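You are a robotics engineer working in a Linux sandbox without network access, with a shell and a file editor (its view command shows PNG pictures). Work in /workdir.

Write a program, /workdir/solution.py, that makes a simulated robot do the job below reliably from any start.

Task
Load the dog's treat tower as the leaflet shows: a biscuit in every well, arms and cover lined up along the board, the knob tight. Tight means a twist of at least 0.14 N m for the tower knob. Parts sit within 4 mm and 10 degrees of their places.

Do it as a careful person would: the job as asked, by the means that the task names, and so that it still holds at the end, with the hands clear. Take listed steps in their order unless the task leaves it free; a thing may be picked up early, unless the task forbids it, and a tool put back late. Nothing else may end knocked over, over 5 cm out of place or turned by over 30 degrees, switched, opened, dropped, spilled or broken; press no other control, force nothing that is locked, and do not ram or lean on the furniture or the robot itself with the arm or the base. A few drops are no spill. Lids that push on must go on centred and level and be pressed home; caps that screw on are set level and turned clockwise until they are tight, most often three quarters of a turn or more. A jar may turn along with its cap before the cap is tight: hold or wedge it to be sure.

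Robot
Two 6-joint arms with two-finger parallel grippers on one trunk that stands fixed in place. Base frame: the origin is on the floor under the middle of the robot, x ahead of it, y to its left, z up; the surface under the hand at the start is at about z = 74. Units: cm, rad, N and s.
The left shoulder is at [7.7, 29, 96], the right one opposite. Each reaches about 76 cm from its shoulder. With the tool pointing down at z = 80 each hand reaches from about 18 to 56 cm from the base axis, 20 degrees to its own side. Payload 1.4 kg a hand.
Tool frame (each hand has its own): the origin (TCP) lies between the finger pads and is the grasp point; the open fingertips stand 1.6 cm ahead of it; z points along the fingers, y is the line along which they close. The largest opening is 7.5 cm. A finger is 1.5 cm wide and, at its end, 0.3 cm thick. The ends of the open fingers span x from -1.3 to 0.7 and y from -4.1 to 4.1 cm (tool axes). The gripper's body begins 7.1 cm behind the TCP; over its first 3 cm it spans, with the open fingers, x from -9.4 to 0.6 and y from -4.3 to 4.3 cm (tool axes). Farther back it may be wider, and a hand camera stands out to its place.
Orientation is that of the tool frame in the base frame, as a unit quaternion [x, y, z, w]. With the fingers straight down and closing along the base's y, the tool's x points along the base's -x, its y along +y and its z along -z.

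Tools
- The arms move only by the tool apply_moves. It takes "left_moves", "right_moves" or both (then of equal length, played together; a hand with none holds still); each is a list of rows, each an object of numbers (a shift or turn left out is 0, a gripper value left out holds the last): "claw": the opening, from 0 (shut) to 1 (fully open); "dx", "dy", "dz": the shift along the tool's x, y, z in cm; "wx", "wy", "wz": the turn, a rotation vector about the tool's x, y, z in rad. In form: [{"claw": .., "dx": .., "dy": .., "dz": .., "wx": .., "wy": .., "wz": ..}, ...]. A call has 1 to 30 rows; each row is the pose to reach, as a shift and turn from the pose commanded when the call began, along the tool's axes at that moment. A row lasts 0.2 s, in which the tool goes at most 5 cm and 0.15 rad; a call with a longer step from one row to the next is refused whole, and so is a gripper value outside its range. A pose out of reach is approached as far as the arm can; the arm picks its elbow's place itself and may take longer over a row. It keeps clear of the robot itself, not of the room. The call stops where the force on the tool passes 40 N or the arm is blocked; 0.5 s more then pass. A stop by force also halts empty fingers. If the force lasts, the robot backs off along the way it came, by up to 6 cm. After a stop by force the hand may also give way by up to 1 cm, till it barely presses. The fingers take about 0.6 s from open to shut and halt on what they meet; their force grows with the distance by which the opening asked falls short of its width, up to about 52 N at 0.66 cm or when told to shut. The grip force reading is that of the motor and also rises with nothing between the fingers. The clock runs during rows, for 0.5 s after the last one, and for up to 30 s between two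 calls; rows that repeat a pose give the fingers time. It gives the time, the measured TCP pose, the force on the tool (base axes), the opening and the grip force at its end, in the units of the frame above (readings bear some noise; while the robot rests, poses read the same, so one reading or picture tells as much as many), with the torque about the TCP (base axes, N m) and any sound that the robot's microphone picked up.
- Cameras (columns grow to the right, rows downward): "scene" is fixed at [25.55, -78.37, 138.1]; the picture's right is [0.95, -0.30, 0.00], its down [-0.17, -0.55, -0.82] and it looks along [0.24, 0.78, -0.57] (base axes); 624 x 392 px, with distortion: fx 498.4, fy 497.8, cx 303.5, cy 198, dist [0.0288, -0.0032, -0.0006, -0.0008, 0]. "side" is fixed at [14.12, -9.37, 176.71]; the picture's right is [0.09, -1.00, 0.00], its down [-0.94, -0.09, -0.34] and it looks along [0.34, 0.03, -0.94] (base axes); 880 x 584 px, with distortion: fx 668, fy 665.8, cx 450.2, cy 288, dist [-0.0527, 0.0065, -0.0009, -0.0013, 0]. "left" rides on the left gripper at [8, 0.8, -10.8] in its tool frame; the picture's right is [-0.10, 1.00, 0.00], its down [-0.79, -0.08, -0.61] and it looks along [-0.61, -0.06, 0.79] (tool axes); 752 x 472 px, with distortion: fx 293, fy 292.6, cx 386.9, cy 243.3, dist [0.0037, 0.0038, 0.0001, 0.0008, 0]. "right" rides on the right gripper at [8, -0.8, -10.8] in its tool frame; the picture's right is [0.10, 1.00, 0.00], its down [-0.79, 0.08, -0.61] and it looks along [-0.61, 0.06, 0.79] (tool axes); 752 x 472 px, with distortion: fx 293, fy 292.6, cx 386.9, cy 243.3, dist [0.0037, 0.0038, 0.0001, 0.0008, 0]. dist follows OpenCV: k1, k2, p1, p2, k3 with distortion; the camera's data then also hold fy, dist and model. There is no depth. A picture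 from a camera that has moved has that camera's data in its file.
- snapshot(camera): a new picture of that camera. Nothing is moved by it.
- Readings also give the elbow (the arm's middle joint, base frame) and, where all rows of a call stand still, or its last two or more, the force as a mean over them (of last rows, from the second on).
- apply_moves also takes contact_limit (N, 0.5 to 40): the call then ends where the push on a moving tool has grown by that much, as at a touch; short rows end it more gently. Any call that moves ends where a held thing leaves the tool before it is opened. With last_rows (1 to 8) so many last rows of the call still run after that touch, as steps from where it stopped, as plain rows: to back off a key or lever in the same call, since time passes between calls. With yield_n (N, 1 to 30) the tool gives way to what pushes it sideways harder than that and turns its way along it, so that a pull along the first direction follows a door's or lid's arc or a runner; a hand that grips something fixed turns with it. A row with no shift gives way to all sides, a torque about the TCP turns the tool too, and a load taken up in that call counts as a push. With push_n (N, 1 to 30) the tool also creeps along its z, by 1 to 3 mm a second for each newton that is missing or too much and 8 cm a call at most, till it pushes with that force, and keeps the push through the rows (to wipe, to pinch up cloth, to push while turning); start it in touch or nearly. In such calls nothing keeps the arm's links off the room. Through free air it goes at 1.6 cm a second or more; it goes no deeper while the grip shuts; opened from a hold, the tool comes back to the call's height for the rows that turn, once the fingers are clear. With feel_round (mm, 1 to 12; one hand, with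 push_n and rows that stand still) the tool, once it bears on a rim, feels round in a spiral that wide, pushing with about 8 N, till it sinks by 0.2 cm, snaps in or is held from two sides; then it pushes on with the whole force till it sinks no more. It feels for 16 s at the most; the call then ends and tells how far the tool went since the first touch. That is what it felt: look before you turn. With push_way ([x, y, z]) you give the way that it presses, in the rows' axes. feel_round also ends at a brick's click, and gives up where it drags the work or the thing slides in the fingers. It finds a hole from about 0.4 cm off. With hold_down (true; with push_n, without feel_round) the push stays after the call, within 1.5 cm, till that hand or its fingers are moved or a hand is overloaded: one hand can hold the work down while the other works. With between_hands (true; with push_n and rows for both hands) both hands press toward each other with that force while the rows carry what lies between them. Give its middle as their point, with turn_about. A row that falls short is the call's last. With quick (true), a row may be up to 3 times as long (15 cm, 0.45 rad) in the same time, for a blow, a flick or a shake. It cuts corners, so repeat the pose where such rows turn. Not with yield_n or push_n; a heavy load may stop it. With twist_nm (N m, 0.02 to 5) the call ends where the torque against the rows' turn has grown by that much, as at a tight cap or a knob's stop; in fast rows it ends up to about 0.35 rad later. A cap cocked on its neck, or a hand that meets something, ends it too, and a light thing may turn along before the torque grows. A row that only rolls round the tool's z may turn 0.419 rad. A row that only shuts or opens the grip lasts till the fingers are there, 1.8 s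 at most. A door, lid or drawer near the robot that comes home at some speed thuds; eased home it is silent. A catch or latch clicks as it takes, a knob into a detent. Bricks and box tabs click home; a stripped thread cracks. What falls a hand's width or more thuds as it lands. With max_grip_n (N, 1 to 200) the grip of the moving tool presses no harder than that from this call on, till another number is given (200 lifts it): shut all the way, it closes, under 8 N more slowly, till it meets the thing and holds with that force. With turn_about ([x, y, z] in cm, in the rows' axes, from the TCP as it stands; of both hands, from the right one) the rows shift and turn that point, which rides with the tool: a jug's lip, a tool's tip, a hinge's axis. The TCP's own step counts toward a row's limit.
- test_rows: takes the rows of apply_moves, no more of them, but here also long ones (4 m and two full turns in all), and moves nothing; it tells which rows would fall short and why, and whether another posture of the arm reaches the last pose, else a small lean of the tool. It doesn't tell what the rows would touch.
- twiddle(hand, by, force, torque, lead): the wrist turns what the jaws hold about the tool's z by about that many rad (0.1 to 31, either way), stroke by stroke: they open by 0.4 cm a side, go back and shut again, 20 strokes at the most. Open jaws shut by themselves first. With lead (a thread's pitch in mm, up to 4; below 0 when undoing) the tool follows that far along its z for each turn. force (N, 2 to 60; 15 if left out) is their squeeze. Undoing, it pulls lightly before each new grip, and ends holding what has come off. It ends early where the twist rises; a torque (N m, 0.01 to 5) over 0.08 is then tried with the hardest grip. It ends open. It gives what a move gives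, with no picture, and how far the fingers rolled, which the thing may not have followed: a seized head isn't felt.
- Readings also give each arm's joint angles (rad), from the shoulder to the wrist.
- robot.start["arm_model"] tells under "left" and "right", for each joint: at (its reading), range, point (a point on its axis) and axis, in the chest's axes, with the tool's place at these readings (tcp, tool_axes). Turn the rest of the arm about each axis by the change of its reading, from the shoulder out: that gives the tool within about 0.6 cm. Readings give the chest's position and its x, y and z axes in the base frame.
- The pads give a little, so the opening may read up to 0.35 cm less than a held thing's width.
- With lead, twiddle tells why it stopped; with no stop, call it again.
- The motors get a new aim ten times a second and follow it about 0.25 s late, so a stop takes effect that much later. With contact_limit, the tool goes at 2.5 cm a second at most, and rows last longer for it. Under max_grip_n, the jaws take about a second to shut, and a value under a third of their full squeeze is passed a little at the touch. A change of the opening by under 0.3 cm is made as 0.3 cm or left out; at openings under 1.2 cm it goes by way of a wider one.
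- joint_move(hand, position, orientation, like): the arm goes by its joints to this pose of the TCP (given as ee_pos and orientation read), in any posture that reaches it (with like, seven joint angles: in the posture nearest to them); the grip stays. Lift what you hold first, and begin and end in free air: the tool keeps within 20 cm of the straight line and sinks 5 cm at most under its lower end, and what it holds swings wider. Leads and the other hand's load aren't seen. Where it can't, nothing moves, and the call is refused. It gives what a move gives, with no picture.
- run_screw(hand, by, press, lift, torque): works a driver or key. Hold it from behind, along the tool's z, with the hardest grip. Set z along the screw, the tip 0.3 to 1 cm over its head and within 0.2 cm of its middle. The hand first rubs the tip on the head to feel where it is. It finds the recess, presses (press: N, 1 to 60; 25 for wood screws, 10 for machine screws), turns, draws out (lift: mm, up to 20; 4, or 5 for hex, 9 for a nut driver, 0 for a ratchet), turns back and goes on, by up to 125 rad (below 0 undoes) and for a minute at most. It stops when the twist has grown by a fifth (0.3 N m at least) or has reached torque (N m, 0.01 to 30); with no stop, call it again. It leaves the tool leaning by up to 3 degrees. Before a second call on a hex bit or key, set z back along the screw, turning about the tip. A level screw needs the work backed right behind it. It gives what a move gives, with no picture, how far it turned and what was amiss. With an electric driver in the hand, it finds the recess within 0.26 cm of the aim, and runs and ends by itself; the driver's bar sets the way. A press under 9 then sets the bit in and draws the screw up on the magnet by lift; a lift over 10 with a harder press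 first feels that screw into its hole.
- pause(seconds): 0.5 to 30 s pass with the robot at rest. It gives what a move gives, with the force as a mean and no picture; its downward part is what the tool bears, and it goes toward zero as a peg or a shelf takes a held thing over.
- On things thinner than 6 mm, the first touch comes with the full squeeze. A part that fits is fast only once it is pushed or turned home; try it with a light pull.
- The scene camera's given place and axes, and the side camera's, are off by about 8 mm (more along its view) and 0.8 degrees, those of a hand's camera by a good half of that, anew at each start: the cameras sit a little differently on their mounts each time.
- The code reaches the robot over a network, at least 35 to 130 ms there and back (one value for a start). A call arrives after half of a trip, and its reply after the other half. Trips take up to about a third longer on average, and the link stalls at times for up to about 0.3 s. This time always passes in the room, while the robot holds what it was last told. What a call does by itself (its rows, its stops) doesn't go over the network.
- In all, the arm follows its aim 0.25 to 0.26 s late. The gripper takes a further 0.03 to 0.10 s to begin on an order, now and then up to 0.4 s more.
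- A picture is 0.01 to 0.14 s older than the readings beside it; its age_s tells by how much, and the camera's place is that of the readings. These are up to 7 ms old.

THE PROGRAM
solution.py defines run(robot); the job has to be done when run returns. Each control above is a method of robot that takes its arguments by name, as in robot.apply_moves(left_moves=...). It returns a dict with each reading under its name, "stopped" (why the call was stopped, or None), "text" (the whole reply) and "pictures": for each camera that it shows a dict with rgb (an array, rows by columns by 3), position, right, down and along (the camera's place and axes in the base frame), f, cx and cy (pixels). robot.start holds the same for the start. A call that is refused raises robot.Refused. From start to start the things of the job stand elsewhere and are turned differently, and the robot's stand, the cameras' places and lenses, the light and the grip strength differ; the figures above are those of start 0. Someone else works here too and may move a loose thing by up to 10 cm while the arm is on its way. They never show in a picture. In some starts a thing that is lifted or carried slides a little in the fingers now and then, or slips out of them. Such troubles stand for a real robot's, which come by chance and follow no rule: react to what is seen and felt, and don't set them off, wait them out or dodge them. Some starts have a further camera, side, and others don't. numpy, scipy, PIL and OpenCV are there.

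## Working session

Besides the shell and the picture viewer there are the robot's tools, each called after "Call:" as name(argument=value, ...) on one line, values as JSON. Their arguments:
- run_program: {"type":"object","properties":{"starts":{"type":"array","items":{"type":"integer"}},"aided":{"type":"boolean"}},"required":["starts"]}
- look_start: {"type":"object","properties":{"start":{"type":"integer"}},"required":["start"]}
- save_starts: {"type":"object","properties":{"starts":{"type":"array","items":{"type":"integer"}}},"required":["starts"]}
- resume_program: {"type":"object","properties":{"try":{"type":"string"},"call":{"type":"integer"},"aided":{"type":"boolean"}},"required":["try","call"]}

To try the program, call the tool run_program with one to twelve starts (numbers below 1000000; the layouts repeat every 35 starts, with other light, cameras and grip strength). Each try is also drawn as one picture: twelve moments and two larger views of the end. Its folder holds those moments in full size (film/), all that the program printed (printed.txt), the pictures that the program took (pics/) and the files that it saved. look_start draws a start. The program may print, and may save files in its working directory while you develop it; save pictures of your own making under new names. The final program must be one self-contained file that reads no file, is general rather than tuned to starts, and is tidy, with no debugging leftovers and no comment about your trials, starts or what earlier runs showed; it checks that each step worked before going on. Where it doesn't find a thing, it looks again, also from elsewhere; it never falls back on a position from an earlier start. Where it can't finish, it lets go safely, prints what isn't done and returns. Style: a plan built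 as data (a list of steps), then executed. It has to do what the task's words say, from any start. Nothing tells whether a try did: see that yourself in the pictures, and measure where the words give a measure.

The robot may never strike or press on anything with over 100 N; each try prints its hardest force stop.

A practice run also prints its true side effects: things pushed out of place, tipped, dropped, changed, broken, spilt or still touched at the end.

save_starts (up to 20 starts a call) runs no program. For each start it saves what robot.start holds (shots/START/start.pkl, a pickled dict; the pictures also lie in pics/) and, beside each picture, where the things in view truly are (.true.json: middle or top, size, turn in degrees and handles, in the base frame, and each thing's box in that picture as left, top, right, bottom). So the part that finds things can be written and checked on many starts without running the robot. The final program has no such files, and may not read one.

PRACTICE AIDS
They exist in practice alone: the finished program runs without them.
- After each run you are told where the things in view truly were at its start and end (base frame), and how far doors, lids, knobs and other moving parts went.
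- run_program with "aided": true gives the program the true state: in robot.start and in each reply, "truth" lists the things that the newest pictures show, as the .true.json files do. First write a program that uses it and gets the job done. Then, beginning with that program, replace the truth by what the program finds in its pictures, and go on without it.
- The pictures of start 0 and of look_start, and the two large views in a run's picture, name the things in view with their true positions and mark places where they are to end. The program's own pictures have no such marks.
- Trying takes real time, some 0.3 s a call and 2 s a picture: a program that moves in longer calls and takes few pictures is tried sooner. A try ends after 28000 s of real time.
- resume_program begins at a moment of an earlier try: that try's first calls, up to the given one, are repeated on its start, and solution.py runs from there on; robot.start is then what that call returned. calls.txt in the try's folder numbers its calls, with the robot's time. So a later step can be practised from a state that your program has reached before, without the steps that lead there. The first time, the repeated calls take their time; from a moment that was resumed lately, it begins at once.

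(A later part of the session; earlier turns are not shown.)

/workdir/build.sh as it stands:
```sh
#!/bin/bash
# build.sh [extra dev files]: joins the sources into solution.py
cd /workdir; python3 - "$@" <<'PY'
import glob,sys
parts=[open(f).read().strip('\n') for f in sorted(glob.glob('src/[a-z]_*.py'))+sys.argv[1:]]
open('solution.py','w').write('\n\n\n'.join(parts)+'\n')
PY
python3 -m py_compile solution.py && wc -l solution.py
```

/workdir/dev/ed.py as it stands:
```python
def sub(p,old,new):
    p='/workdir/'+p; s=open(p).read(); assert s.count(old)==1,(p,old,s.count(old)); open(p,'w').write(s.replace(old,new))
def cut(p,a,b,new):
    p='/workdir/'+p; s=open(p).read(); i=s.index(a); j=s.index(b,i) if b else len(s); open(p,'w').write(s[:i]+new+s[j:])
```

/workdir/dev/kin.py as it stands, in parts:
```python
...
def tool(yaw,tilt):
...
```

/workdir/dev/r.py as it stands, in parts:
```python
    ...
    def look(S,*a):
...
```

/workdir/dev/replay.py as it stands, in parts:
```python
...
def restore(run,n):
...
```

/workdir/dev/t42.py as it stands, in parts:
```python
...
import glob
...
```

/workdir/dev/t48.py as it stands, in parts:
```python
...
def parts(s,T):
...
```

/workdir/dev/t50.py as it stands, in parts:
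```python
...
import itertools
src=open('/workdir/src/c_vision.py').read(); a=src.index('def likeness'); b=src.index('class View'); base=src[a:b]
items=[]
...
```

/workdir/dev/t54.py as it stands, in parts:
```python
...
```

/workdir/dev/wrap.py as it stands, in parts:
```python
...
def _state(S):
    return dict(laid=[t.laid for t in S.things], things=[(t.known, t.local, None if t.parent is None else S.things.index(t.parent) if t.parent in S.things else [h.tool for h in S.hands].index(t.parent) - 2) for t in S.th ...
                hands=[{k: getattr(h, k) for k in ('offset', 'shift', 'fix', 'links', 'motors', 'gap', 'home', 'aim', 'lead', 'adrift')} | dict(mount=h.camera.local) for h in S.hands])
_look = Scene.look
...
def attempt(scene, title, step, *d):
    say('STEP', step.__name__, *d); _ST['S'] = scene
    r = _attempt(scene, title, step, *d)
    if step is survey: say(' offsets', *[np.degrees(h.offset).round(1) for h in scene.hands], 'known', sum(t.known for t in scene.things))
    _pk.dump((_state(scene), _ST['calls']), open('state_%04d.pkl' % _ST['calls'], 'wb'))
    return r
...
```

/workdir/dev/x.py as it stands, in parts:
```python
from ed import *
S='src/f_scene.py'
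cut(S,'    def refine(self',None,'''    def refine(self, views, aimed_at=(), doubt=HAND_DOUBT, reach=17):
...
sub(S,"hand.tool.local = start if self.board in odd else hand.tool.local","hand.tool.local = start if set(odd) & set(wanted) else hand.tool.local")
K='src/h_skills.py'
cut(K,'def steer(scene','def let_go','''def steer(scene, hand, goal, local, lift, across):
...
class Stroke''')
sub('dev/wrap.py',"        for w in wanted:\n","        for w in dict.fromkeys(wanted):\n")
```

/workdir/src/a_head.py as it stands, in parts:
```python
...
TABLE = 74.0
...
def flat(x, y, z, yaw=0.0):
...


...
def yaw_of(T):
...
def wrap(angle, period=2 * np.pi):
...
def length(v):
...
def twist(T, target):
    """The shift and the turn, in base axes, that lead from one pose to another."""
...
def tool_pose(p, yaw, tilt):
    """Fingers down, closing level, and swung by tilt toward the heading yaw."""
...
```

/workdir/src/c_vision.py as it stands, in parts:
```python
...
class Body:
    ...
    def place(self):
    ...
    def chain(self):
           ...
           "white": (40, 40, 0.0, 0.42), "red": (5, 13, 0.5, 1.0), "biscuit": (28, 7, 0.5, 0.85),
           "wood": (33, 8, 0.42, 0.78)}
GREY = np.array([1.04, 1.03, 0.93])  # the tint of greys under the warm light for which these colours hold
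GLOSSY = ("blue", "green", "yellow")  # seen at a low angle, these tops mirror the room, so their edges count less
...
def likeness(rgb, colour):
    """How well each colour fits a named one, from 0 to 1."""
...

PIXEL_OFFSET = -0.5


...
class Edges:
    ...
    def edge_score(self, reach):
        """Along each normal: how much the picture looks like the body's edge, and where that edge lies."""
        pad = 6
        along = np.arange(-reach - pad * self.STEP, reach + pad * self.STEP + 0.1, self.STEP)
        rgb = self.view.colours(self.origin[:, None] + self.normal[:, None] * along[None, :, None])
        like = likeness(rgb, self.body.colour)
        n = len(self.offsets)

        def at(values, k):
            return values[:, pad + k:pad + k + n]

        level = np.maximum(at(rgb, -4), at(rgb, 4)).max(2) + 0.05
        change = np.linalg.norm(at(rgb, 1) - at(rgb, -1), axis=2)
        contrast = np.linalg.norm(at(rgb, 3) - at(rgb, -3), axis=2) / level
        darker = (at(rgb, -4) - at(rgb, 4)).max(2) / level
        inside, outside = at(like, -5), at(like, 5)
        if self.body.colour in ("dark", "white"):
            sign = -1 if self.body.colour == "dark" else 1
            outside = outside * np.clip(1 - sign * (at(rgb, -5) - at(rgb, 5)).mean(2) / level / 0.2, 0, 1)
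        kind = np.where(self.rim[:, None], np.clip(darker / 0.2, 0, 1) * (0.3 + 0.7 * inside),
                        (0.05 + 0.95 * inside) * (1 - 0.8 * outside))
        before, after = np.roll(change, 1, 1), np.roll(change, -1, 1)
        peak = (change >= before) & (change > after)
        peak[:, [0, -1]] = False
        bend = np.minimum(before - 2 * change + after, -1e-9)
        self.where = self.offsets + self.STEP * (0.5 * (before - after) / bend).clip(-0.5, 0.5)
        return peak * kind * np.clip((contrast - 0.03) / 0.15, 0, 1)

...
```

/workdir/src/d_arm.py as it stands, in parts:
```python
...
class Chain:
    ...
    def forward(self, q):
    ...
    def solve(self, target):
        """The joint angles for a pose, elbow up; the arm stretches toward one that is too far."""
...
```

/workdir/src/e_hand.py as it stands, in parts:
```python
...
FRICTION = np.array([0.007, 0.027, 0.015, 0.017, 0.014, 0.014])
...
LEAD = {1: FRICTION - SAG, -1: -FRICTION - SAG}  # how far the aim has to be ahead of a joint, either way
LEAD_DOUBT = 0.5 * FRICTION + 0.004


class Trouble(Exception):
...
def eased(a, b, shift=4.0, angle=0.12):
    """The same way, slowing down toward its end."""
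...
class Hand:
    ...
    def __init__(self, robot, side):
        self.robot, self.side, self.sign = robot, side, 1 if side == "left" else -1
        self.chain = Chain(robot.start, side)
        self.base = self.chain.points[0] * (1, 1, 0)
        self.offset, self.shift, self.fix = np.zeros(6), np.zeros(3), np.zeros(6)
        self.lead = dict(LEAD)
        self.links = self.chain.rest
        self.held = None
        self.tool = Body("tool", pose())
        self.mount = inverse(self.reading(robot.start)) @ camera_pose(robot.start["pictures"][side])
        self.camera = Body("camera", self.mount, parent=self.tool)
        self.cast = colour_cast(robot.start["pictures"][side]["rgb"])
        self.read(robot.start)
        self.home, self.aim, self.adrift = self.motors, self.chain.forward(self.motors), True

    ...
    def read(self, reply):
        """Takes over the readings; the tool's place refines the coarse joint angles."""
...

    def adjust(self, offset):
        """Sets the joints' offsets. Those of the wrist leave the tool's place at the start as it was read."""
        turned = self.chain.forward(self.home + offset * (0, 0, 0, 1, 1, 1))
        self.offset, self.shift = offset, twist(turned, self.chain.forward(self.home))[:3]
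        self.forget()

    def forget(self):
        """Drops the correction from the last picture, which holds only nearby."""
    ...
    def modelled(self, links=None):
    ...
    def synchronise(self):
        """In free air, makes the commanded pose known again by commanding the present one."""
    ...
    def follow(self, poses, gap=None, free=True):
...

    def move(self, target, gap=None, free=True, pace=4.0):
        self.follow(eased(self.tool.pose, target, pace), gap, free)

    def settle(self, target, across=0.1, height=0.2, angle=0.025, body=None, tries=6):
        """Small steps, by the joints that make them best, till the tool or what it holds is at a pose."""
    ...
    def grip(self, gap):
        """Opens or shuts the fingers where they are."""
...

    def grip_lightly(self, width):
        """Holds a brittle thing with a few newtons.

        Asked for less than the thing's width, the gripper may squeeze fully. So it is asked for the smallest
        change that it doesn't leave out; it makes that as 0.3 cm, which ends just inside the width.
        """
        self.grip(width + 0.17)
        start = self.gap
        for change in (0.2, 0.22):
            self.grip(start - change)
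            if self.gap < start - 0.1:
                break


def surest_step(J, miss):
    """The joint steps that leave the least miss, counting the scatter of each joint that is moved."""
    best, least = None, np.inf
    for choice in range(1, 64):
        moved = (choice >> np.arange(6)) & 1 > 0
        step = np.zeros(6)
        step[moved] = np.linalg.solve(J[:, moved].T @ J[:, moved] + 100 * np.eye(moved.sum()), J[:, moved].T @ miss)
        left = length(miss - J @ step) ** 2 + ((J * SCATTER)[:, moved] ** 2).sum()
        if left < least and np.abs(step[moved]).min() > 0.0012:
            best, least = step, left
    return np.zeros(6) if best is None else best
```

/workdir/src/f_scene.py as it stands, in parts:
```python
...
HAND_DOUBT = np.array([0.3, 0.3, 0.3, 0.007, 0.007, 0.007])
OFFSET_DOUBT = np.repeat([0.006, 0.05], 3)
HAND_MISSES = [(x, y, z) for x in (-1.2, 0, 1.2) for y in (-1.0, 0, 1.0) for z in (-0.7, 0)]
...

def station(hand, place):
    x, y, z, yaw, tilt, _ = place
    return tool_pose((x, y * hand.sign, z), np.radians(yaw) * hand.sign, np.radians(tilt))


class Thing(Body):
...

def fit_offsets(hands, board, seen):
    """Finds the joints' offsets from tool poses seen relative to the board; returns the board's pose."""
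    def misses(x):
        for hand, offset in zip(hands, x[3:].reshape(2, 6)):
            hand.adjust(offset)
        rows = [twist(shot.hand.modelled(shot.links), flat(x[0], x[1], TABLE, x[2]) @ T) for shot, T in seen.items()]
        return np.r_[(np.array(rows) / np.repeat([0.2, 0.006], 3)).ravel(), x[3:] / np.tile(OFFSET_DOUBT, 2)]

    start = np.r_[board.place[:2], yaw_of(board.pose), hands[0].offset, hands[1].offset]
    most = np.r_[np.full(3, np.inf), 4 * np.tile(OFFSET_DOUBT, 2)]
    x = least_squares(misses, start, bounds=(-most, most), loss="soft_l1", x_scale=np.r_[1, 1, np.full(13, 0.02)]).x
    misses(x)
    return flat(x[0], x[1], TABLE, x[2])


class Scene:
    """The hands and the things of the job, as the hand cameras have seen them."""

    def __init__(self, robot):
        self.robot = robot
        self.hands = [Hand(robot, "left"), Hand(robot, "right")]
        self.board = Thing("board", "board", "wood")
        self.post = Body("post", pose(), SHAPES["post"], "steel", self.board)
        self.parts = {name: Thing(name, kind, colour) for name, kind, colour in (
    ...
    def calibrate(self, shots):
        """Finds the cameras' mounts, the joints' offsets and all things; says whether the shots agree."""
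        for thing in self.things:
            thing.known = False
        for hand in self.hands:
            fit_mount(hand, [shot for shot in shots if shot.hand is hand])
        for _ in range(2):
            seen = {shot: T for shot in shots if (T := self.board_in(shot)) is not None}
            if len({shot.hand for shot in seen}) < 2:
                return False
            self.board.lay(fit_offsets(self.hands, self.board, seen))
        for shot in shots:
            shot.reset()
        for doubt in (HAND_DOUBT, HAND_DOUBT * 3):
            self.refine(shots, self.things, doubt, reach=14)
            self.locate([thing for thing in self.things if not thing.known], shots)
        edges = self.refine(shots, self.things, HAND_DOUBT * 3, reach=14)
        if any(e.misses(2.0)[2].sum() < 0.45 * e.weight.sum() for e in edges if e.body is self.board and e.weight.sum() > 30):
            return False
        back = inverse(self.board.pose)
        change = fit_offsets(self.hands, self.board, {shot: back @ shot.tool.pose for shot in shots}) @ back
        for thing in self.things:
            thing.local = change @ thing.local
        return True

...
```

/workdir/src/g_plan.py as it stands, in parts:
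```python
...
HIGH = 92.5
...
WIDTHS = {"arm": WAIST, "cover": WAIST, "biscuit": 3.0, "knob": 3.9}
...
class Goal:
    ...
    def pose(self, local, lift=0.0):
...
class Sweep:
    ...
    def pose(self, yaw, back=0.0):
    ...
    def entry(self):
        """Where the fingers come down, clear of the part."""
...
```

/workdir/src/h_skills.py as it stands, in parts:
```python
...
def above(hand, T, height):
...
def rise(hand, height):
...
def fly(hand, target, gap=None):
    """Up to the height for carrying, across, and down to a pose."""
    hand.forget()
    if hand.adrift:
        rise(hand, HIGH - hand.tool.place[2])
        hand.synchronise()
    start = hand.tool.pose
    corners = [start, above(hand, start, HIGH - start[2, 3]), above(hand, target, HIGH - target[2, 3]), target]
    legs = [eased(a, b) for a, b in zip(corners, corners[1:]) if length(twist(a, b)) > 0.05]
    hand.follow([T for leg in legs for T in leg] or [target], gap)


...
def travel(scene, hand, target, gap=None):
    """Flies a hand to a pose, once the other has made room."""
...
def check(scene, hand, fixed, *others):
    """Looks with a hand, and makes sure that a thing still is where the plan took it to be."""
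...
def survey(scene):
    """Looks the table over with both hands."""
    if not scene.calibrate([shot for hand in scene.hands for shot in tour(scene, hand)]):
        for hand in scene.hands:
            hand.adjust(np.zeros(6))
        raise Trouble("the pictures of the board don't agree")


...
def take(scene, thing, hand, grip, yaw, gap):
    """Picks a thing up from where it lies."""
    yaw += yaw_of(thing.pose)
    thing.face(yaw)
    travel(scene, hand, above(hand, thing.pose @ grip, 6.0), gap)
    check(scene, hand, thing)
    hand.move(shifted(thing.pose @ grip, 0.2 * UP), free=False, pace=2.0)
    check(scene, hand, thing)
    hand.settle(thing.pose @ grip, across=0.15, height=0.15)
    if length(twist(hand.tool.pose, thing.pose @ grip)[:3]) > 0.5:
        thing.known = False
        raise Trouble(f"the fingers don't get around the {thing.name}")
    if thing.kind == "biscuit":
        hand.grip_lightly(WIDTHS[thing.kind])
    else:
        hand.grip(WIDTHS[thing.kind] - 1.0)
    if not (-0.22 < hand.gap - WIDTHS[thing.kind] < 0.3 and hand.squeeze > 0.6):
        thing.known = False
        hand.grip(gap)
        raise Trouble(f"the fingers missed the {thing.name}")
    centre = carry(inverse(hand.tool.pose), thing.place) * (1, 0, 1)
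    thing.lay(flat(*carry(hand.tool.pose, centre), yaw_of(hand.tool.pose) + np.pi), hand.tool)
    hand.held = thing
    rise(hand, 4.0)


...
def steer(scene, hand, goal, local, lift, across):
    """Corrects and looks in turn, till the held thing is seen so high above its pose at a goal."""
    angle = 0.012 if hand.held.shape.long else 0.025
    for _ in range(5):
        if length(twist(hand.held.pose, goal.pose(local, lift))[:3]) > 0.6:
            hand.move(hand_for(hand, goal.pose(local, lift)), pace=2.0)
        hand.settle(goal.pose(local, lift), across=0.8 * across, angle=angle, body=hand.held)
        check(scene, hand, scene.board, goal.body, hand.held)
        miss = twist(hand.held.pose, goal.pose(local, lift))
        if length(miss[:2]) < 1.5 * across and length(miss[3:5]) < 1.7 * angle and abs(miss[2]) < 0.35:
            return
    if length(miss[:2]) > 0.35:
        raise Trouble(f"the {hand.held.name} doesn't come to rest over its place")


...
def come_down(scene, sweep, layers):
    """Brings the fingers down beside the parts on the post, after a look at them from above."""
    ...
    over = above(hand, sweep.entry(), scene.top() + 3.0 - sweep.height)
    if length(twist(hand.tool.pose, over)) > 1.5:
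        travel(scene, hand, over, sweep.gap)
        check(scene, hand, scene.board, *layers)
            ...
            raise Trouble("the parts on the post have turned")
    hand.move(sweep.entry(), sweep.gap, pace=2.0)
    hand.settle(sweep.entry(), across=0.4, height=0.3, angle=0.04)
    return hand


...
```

```bash
cd /workdir/dev && cat > f1.py <<'EOF'
from ed import *
# 1. the fingers move only once they are up, and never while they hold something
sub('src/h_skills.py','''    """Up to the height for carrying, across, and down to a pose."""
    hand.forget()
    if hand.adrift:
        rise(hand, HIGH - hand.tool.place[2])
        hand.synchronise()
''','''    """Up to the height for carrying, across, and down to a pose. Only empty fingers move, and only once they are up."""
    gap = None if hand.held else gap
    hand.forget()
    if hand.adrift or gap is not None and hand.tool.place[2] < HIGH - 1:
        rise(hand, HIGH - hand.tool.place[2])
    if hand.adrift:
        hand.synchronise()
''')
sub('src/h_skills.py','''    if length(twist(hand.tool.pose, over)) > 1.5:
''','''    if length(twist(hand.tool.pose, over)) > 1.5 or abs(hand.gap - sweep.gap) > 0.5:
''')
sub('src/h_skills.py','hand.move(sweep.entry(), sweep.gap, pace=2.0)','hand.move(sweep.entry(), pace=2.0)')
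sub('src/e_hand.py','''    def move(self, target, gap=None, free=True, pace=4.0):
        self.follow(eased(self.tool.pose, target, pace), gap, free)
''','''    def move(self, target, free=True, pace=4.0):
        self.follow(eased(self.tool.pose, target, pace), free=free)
''')
# 2. light grip
cut('src/e_hand.py','    def grip_lightly','def surest_step','''    def gauge(self, width):
        """In free air, readies the fingers for a light grip.

        They move by whole millimetres from where they last pressed, so they are shut anew till they stop where needed.
        """
        for _ in range(8):
            self.grip(width + POISE)
            if abs(self.gap - width - POISE) < 0.035:
                break
            self.grip(0.0)

    def grip_lightly(self, width):
        """Holds a brittle thing with a few newtons.

        Asked for much less than the thing's width, the gripper may squeeze fully. So it is asked for the smallest
        change that it doesn't leave out; it makes that as 0.3 cm, which ends just inside the width.
        """
        self.grip(width + POISE)
        start = self.gap
        for change in (0.2, 0.22, 0.24, 0.26):
            self.grip(max(start - change, width - 0.07))
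            if self.gap < start - 0.1:
                break


''')
sub('src/e_hand.py','LEAD_DOUBT = 0.5 * FRICTION + 0.004\n','LEAD_DOUBT = 0.5 * FRICTION + 0.004\nPOISE = 0.19  # how much wider than a brittle thing the fingers stand before they take it\n')
# 4. stations by joint angles
sub('src/f_scene.py','''def station(hand, place):
    x, y, z, yaw, tilt, _ = place
    return tool_pose((x, y * hand.sign, z), np.radians(yaw) * hand.sign, np.radians(tilt))
''','''def station(hand, place):
    """The tool's true pose when the readings tell of this place."""
    x, y, z, yaw, tilt, _ = place
    return hand.modelled(hand.chain.solve(tool_pose((x, y * hand.sign, z), np.radians(yaw) * hand.sign, np.radians(tilt))))
''')
# 5. extra shift
sub('src/e_hand.py','''    def adjust(self, offset):
        """Sets the joints' offsets. Those of the wrist leave the tool's place at the start as it was read."""
        turned = self.chain.forward(self.home + offset * (0, 0, 0, 1, 1, 1))
        self.offset, self.shift = offset, twist(turned, self.chain.forward(self.home))[:3]
        self.forget()
''','''    def adjust(self, errors):
        """Sets the joints' offsets and a shift. Those of the wrist leave the tool's place at the start as it was read."""
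        self.errors, self.offset = errors, errors[:6]
        turned = self.chain.forward(self.home + self.offset * (0, 0, 0, 1, 1, 1))
        self.shift = twist(turned, self.chain.forward(self.home))[:3] + errors[6:]
        self.forget()
''')
sub('src/e_hand.py','self.offset, self.shift, self.fix = np.zeros(6), np.zeros(3), np.zeros(6)','self.errors, self.offset, self.shift, self.fix = np.zeros(9), np.zeros(6), np.zeros(3), np.zeros(6)')
sub('src/f_scene.py','OFFSET_DOUBT = np.repeat([0.006, 0.05], 3)','ERROR_DOUBT = np.repeat([0.006, 0.05, 0.35], 3)')
cut('src/f_scene.py','def fit_offsets','class Scene','''def fit_errors(hands, board, seen):
    """Finds the arms' errors from tool poses seen relative to the board; returns the board's pose."""
    doubt = np.tile(ERROR_DOUBT, 2)

    def misses(x):
        for hand, errors in zip(hands, x[3:].reshape(2, -1)):
            hand.adjust(errors)
        rows = [twist(shot.hand.modelled(shot.links), flat(x[0], x[1], TABLE, x[2]) @ T) for shot, T in seen.items()]
        return np.r_[(np.array(rows) / np.repeat([0.2, 0.006], 3)).ravel(), x[3:] / doubt]

    start = np.r_[board.place[:2], yaw_of(board.pose), hands[0].errors, hands[1].errors]
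    most = np.r_[np.full(3, np.inf), 4 * doubt]
    x = least_squares(misses, start, bounds=(-most, most), loss="soft_l1", x_scale=np.r_[1, 1, 0.02, doubt]).x
    misses(x)
    return flat(x[0], x[1], TABLE, x[2])


''')
s=open('/workdir/src/f_scene.py').read().replace('fit_offsets','fit_errors').replace("the joints' offsets and all things","the arms' errors and all things"); open('/workdir/src/f_scene.py','w').write(s)
sub('src/h_skills.py','hand.adjust(np.zeros(6))','hand.adjust(np.zeros(9))')
sub('dev/wrap.py',"('offset', 'shift',","('errors', 'offset', 'shift',")
sub('dev/wrap.py',"*[np.degrees(h.offset).round(1) for h in scene.hands]","*[np.r_[np.degrees(h.offset), h.errors[6:]].round(1) for h in scene.hands]")
EOF
python f1.py; python replay.py 050_start9 15 16; grep -n -B6 -A3 TROUBLE ../runs/050_start9/log.txt | head -50 | cut -c1-200
```

```text
15 board 0.57/84 blue arm 0.35/82 biscuit 0.93/19
16 the blue arm isn't where it was
16 board 0.54/91 blue arm 0.18/64 biscuit 0.90/19
23-  59   120  look 11 l d[-0.   0.   0.1  0.2  0.   0.1] biscu 0.87/27 0.1s
24-  63   126   gap 2.96 2.9
25-  66   135  look 12 l d[-0.6 -0.  -0.2 -0.   0.3 -0.2] board 0.66/78 blue  0.49/101 yaw 0.9/2 biscu 0.94/19 est[6.86 0.86 9.42] true[6.95 0.91 9.5 ] yaw -9.8/81 tilt 0.9/1 0.1s
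26-  69   138  look 13 l d[ 0.   0.3  0.1  0.4 -0.2  0.4] board 0.62/85 blue  0.40/80 yaw 1.8/2 biscu 0.95/19 est[7.2  0.01 7.96] true[7.13 0.02 7.9 ] yaw -8.5/82 tilt 0.6/0 0.5s
27-  71   140  look 14 l d[ 0.1  0.3  0.   0.  -0.1  0.3] board 0.61/85 blue  0.38/80 yaw 1.9/2 biscu 0.95/19 est[7.2  0.05 7.96] true[7.13 0.02 7.9 ] yaw -8.2/82 tilt 0.5/0 0.6s
28-  73   142  look 15 l d[-0.  -0.  -0.   0.   0.1  0.1] board 0.60/84 blue  0.40/82 yaw 1.9/2 biscu 0.94/19 est[6.85 0.27 7.95] true[6.8  0.29 7.9 ] yaw -8.3/82 tilt 0.3/0 0.6s
29:  76   146 TROUBLE the blue arm isn't where it was
30-  76   146  look 16 l d[-0.  -0.1  0.  -0.1  0.1 -0.1] board 0.60/91 blue  0.22/64 yaw 1.9/2 biscu 0.93/19 est[6.61 0.21 6.43] true[6.61 0.18 6.5 ] yaw -7.5/83 tilt 0.7/1 0.5s
31-  78   152  look 17 l d[-0.4  0.2 -0.2  0.3  0.1 -0. ] board 0.70/77 blue  0.55/105 yaw 1.1/2 biscu 0.96/19 est[ 6.98  0.54 10.43] true[ 7.07  0.62 10.5 ] yaw -7.9/82 tilt 0.4/0 0.1s
32-  81   155  look 18 l d[-0.2 -0.   0.   0.  -0.1  0.1] board 0.61/83 blue  0.37/83 yaw 1.8/2 biscu 0.94/19 est[6.84 0.24 8.06] true[6.81 0.19 8.  ] yaw -9.3/81 tilt 0.6/0 0.5s
33:  85   161 TROUBLE the blue arm isn't where it was
34-  85   161  look 19 l d[ 0.1  0.1 -0.   0.1  0.2  0.2] board 0.61/92 blue  0.24/61 yaw 1.8/2 biscu 0.89/19 est[6.82 0.13 6.17] true[6.82 0.09 6.2 ] yaw -7.1/83 tilt 0.7/1 0.5s
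35-  87   166  look 20 l d[-0.4  0.1 -0.2  0.2  0.3 -0.1] board 0.68/78 blue  0.50/99 yaw 1.1/2 biscu 0.91/19 est[7.   0.95 9.53] true[7.14 1.03 9.6 ] yaw -8.2/82 tilt 1.3/1 0.1s
36-  89   168  look 21 l d[-0.1  0.   0.1 -0.  -0.   0.1] board 0.59/84 blue  0.42/83 yaw 1.7/2 biscu 0.94/19 est[6.83 0.27 8.08] true[6.9 0.3 8.1] yaw -8.9/81 tilt 0.2/0 0.1s
37:  91   171 TROUBLE the blue arm isn't where it was
38-  91   171  look 22 l d[0.1 0.  0.  0.1 0.  0.1] board 0.60/92 blue  0.24/63 yaw 1.7/2 biscu 0.86/19 est[6.89 0.19 6.54] true[6.91 0.2  6.6 ] yaw -8.1/82 tilt 0.1/0 0.5s
39-  93   176  look 23 l d[-0.5  0.1 -0.2  0.1  0.4 -0. ] board 0.69/77 blue  0.52/107 yaw 1.0/2 biscu 0.95/19 est[ 6.57  0.8  10.  ] true[ 6.65  0.88 10.1 ] yaw -8.4/82 tilt 0.6/1 0.1s
40-  95   178  look 24 l d[-0.1  0.1  0.1  0.2 -0.1  0.2] board 0.60/83 blue  0.39/81 yaw 1.8/2 biscu 0.93/19 est[7.01 0.24 7.96] true[7.01 0.21 7.9 ] yaw -8.7/82 tilt 0.2/0 0.5s
41:  98   182 TROUBLE the blue arm isn't where it was
42-  98   182  look 25 l d[ 0.1  0.2 -0.  -0.1 -0.   0. ] board 0.63/94 blue  0.22/59 yaw 1.8/2 biscu 0.92/16 est[6.91 0.1  6.15] true[6.92 0.1  6.2 ] yaw -8.5/82 tilt 0.1/0 0.5s
43- 100   188  look 26 l d[-0.4  0.2 -0.2  0.3  0.3  0.1] board 0.71/76 blue  0.55/103 yaw 1.2/2 biscu 0.95/19 est[ 7.    0.73 10.19] true[ 7.06  0.82 10.3 ] yaw -7.4/83 tilt 0.8/1 0.1s
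44- 102   190  look 27 l d[-0.2 -0.   0.1 -0.  -0.1 -0. ] board 0.61/83 blue  0.39/82 yaw 1.9/2 biscu 0.94/19 est[6.9  0.42 7.82] true[6.89 0.4  7.8 ] yaw -9.1/81 tilt 0.1/1 0.5s
45: 104   192 TROUBLE the blue arm isn't where it was
46- 104   192  look 28 l d[ 0.1  0.  -0.  -0.2  0.1 -0. ] board 0.63/91 blue  0.23/62 yaw 1.9/2 biscu 0.88/19 est[6.82 0.14 6.39] true[6.81 0.19 6.4 ] yaw -8.1/82 tilt 0.2/0 0.5s
47- 106   198  look 29 l d[-0.4  0.1 -0.2  0.3  0.3  0. ] board 0.70/77 blue  0.54/102 yaw 1.1/2 biscu 0.96/19 est[6.83 0.91 9.83] true[6.94 1.01 9.9 ] yaw -7.9/82 tilt 1.1/1 0.1s
48- 109   201  look 30 l d[ 0.   0.3  0.1  0.  -0.2  0.3] board 0.62/85 blue  0.39/81 yaw 1.8/2 biscu 0.95/19 est[7.24 0.09 8.11] true[7.22 0.13 8.1 ] yaw -8.7/82 tilt 0.9/0 0.5s
49- 111   204  look 31 l d[-0.   0.  -0.   0.1 -0.1  0.2] board 0.60/84 blue  0.38/81 yaw 1.9/2 biscu 0.95/19 est[6.89 0.15 7.85] true[6.92 0.1  7.8 ] yaw -8.3/82 tilt 0.4/0 0.5s
50: 113   206 TROUBLE the blue arm isn't where it was
51- 113   206  look 32 l d[ 0.2  0.  -0.  -0.2  0.5 -0. ] board 0.60/91 blue  0.26/63 yaw 1.9/2 biscu 0.89/19 est[6.9  0.14 6.49] true[6.81 0.19 6.5 ] yaw -7.3/82 tilt 0.6/1 0.5s
52- 113   206 STEP withdraw
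53- 113   206  set_down
```

View /workdir/dev/a.png

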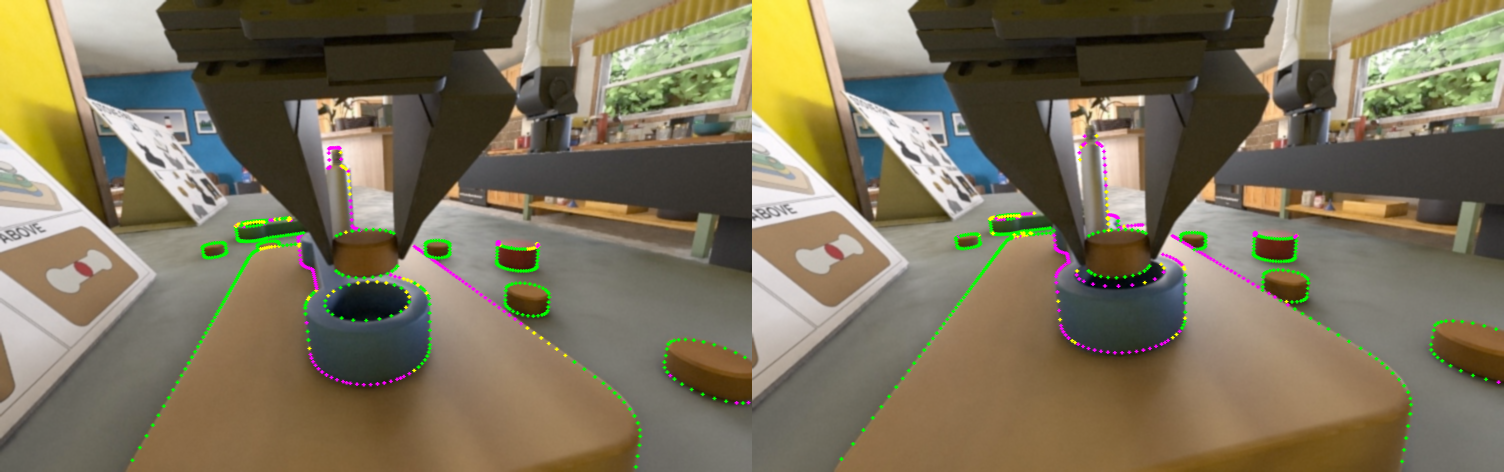

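```bash
cd /workdir/dev && cat > f2.py <<'EOF'
from ed import *
sub('src/c_vision.py','''           "wood": (33, 8, 0.42, 0.78)}
''','''           "wood": (33, 8, 0.42, 0.78), "teal": (175, 60, 0.12, 1.0)}
''')
sub('src/c_vision.py','''        like = likeness(rgb, self.body.colour)
''','''        like = likeness(rgb, self.body.colour)
        if self.body.colour == "blue":  # in the light that the board throws back, it turns dull
            like = np.maximum(like, DULL * likeness(rgb, "teal"))
''')
sub('src/c_vision.py','PIXEL_OFFSET = -0.5','PIXEL_OFFSET = -0.5\nDULL = 0.7')
EOF
python f2.py; cat > t67.py <<'EOF'
# blue arm's support in the looks that want it
from replay import *
import glob,vis
for run in sys.argv[1:]:
  out=[]
  for dull in (0,0.7):
    vis.DULL=dull; U={}
    for f in sorted(glob.glob(f'/workdir/runs/{run}/looks/*.pkl'))[:45]:
        n=int(f[-7:-4]); S,hand,wanted,tr=restore(run,n); b=S.parts['blue arm']
        if b not in wanted or not S.board.known: continue
        hand.squeeze=2
        try: S.look(hand,*wanted)
        except Trouble as e: pass
        U.setdefault('H' if b.held else 'P' if b.parent else 'T',[]).append(b.support)
    out.append(' '.join('%s %.2f/%.2f'%(k,min(v),np.mean(v)) for k,v in sorted(U.items())))
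  print(run,' | '.join(out),flush=True)
EOF
(python t67.py 050_start{9,10,11,16,17} > o1.txt &  python t67.py 050_start{18,20,22,25,26} > o2.txt; wait); cat o1.txt o2.txt
```

```text
050_start9 H 0.55/0.60 P 0.18/0.36 T 0.43/0.53 | H 0.58/0.60 P 0.29/0.44 T 0.35/0.47
050_start10 H 0.53/0.56 P 0.61/0.71 T 0.54/0.64 | H 0.55/0.57 P 0.64/0.73 T 0.51/0.62
050_start11 H 0.65/0.66 P 0.61/0.69 T 0.44/0.55 | H 0.63/0.65 P 0.65/0.71 T 0.45/0.55
050_start16 H 0.61/0.62 P 0.66/0.72 T 0.53/0.63 | H 0.62/0.63 P 0.68/0.73 T 0.51/0.59
050_start17 H 0.59/0.62 P 0.45/0.68 T 0.46/0.57 | H 0.58/0.62 P 0.46/0.68 T 0.46/0.57
050_start18 H 0.61/0.63 P 0.65/0.72 T 0.54/0.60 | H 0.61/0.63 P 0.66/0.73 T 0.47/0.57
050_start20 H 0.53/0.58 P 0.58/0.69 T 0.52/0.60 | H 0.57/0.60 P 0.59/0.71 T 0.47/0.55
050_start22 H 0.61/0.62 P 0.61/0.69 T 0.56/0.61 | H 0.61/0.63 P 0.64/0.72 T 0.50/0.59
050_start25 H 0.60/0.62 P 0.61/0.70 T 0.39/0.53 | H 0.59/0.62 P 0.65/0.72 T 0.44/0.56
050_start26 H 0.60/0.61 P 0.65/0.72 T 0.50/0.64 | H 0.61/0.62 P 0.67/0.73 T 0.44/0.58
```

```bash
cd /workdir/dev && cat > f3.py <<'EOF'
from ed import *
sub('src/c_vision.py','''        if self.body.colour == "blue":  # in the light that the board throws back, it turns dull
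            like = np.maximum(like, DULL * likeness(rgb, "teal"))
''','')
sub('src/c_vision.py','''        if self.body.colour in ("dark", "white"):
''','''        if self.body.colour == "blue":  # in the light that the board throws back, it turns dull
            inside = np.maximum(inside, DULL * likeness(at(rgb, -5), "teal"))
        if self.body.colour in ("dark", "white"):
''')
EOF
python f3.py; (python t67.py 050_start{9,10,11,16,17} > o1.txt &  python t67.py 050_start{18,20,22,25,26} > o2.txt; wait); cat o1.txt o2.txt
```

```text
050_start9 H 0.55/0.60 P 0.18/0.36 T 0.43/0.53 | H 0.58/0.61 P 0.29/0.44 T 0.45/0.55
050_start10 H 0.53/0.56 P 0.61/0.71 T 0.54/0.64 | H 0.55/0.57 P 0.63/0.73 T 0.56/0.66
050_start11 H 0.65/0.66 P 0.61/0.69 T 0.44/0.55 | H 0.66/0.67 P 0.65/0.71 T 0.48/0.58
050_start16 H 0.61/0.62 P 0.66/0.72 T 0.53/0.63 | H 0.63/0.64 P 0.68/0.73 T 0.54/0.64
050_start17 H 0.59/0.62 P 0.45/0.68 T 0.46/0.57 | H 0.60/0.63 P 0.48/0.69 T 0.53/0.61
050_start18 H 0.61/0.63 P 0.65/0.72 T 0.54/0.60 | H 0.62/0.64 P 0.67/0.73 T 0.56/0.62
050_start20 H 0.53/0.58 P 0.58/0.69 T 0.52/0.60 | H 0.57/0.60 P 0.59/0.71 T 0.54/0.62
050_start22 H 0.61/0.62 P 0.61/0.69 T 0.56/0.61 | H 0.62/0.64 P 0.65/0.72 T 0.58/0.63
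050_start25 H 0.60/0.62 P 0.61/0.70 T 0.39/0.53 | H 0.61/0.63 P 0.66/0.72 T 0.43/0.56
050_start26 H 0.60/0.61 P 0.65/0.72 T 0.50/0.64 | H 0.62/0.62 P 0.66/0.73 T 0.52/0.64
```

```bash
cd /workdir/dev && cat > f4.py <<'EOF'
from ed import *
sub('src/h_skills.py','''        hand.settle(goal.pose(local, lift), across=0.8 * across, angle=angle, body=hand.held)
        check(scene, hand, scene.board, goal.body, hand.held)
''','''        hand.settle(goal.pose(local, lift), across=0.8 * across, angle=angle, body=hand.held)
        check(scene, hand, scene.board, hand.held)
''')
sub('src/h_skills.py','''    travel(scene, hand, above(hand, thing.pose @ grip, 6.0), gap)
    check(scene, hand, thing)
''','''    travel(scene, hand, above(hand, thing.pose @ grip, 6.0), gap)
    if thing.kind == "biscuit":
        hand.gauge(WIDTHS[thing.kind])
        hand.grip(gap)
    check(scene, hand, thing)
''')
sub('src/c_vision.py','DULL * likeness','0.7 * likeness')
sub('src/c_vision.py','\nDULL = 0.7','')
EOF
python f4.py; (python t54.py 050_start{9,10,11,13,16,17} > o1.txt &  python t54.py 050_start{18,20,22,24,25,26} > o2.txt; wait); cat o1.txt o2.txt; cat t62.py
```

```text
050_start9 True 12 12 [0.1 0.1 0.1 0.1 0.1 0.1] [0.79 0.79 0.81 0.69 0.89 0.89]
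050_start10 True 12 12 [0.1 0.2 0.1 0.2 0.1 0.1] [0.89 0.81 0.8  0.72 0.94 0.93]
050_start11 True 12 12 [0.  0.1 0.  0.1 0.  0. ] [0.82 0.76 0.84 0.67 0.92 0.87]
050_start13 True 12 12 [0.1 0.1 0.1 0.1 0.1 0.1] [0.85 0.76 0.84 0.69 0.89 0.9 ]
050_start16 True 12 12 [0.2 0.2 0.1 0.3 0.1 0.2] [0.91 0.81 0.87 0.69 0.97 0.9 ]
050_start17 True 12 12 [0.1 0.1 0.1 0.1 0.1 0.1] [0.9  0.84 0.87 0.71 0.93 0.91]
050_start18 True 12 12 [0.1 0.1 0.2 0.2 0.1 0.1] [0.92 0.84 0.81 0.73 0.94 0.9 ]
050_start20 True 12 12 [0. 0. 0. 0. 0. 0.] [0.89 0.81 0.81 0.7  0.96 0.9 ]
050_start22 True 12 12 [0.1 0.1 0.2 0.1 0.1 0. ] [0.84 0.83 0.83 0.7  0.95 0.9 ]
050_start24 True 12 12 [0.2 0.2 0.4 0.3 0.3 0.3] [0.85 0.81 0.86 0.74 0.95 0.91]
050_start25 True 12 12 [0.2 0.2 0.2 0.2 0.2 0.1] [0.79 0.8  0.81 0.69 0.91 0.8 ]
050_start26 True 12 12 [0.1 0.1 0.  0.1 0.1 0. ] [0.87 0.83 0.85 0.7  0.92 0.88]
from t42 import *
_fo=vis.fit_offsets; LAST={}
def fo(hands,board,seen):
    B=_fo(hands,board,seen); LAST.update(B=B,seen=seen); return B
vis.fit_offsets=fo
if __name__=='__main__':
  for run in sys.argv[1:]:
    d='/workdir/runs/'+run; f=sorted(glob.glob(d+'/survey_*.pkl'))
    S=Scene(Fake(pickle.load(open(d+'/start.pkl','rb')))); shots=shots_of(S,f[-1]); G.clear(); ok=S.calibrate(shots); print(run,''.join(G),S.board.place,np.degrees(yaw_of(S.board.pose)))
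    for shot,T in LAST['seen'].items(): print(shot.hand.side[0],twist(shot.hand.modelled(shot.links),LAST['B']@T)*[1,1,1,57,57,57])
    for h in S.hands: print('mount',twist(h.mount,h.camera.local)*[1,1,1,57,57,57],np.degrees(h.offset),h.shift)
    print(*[t.place[:2] for t in S.things])
    ims=[draw(s,[e for e in S.edges if e.view is s],1)[::-1,::-1] for s in shots]
    mont(ims[5:9],'a.png',2,1)
```

```bash
cd /workdir && sed -i 's/fit_offsets/fit_errors/g' dev/t62.py && rm -rf src_old8 && cp -r src src_old8 && ./build.sh dev/wrap.py
```

```text
1986 solution.py
```

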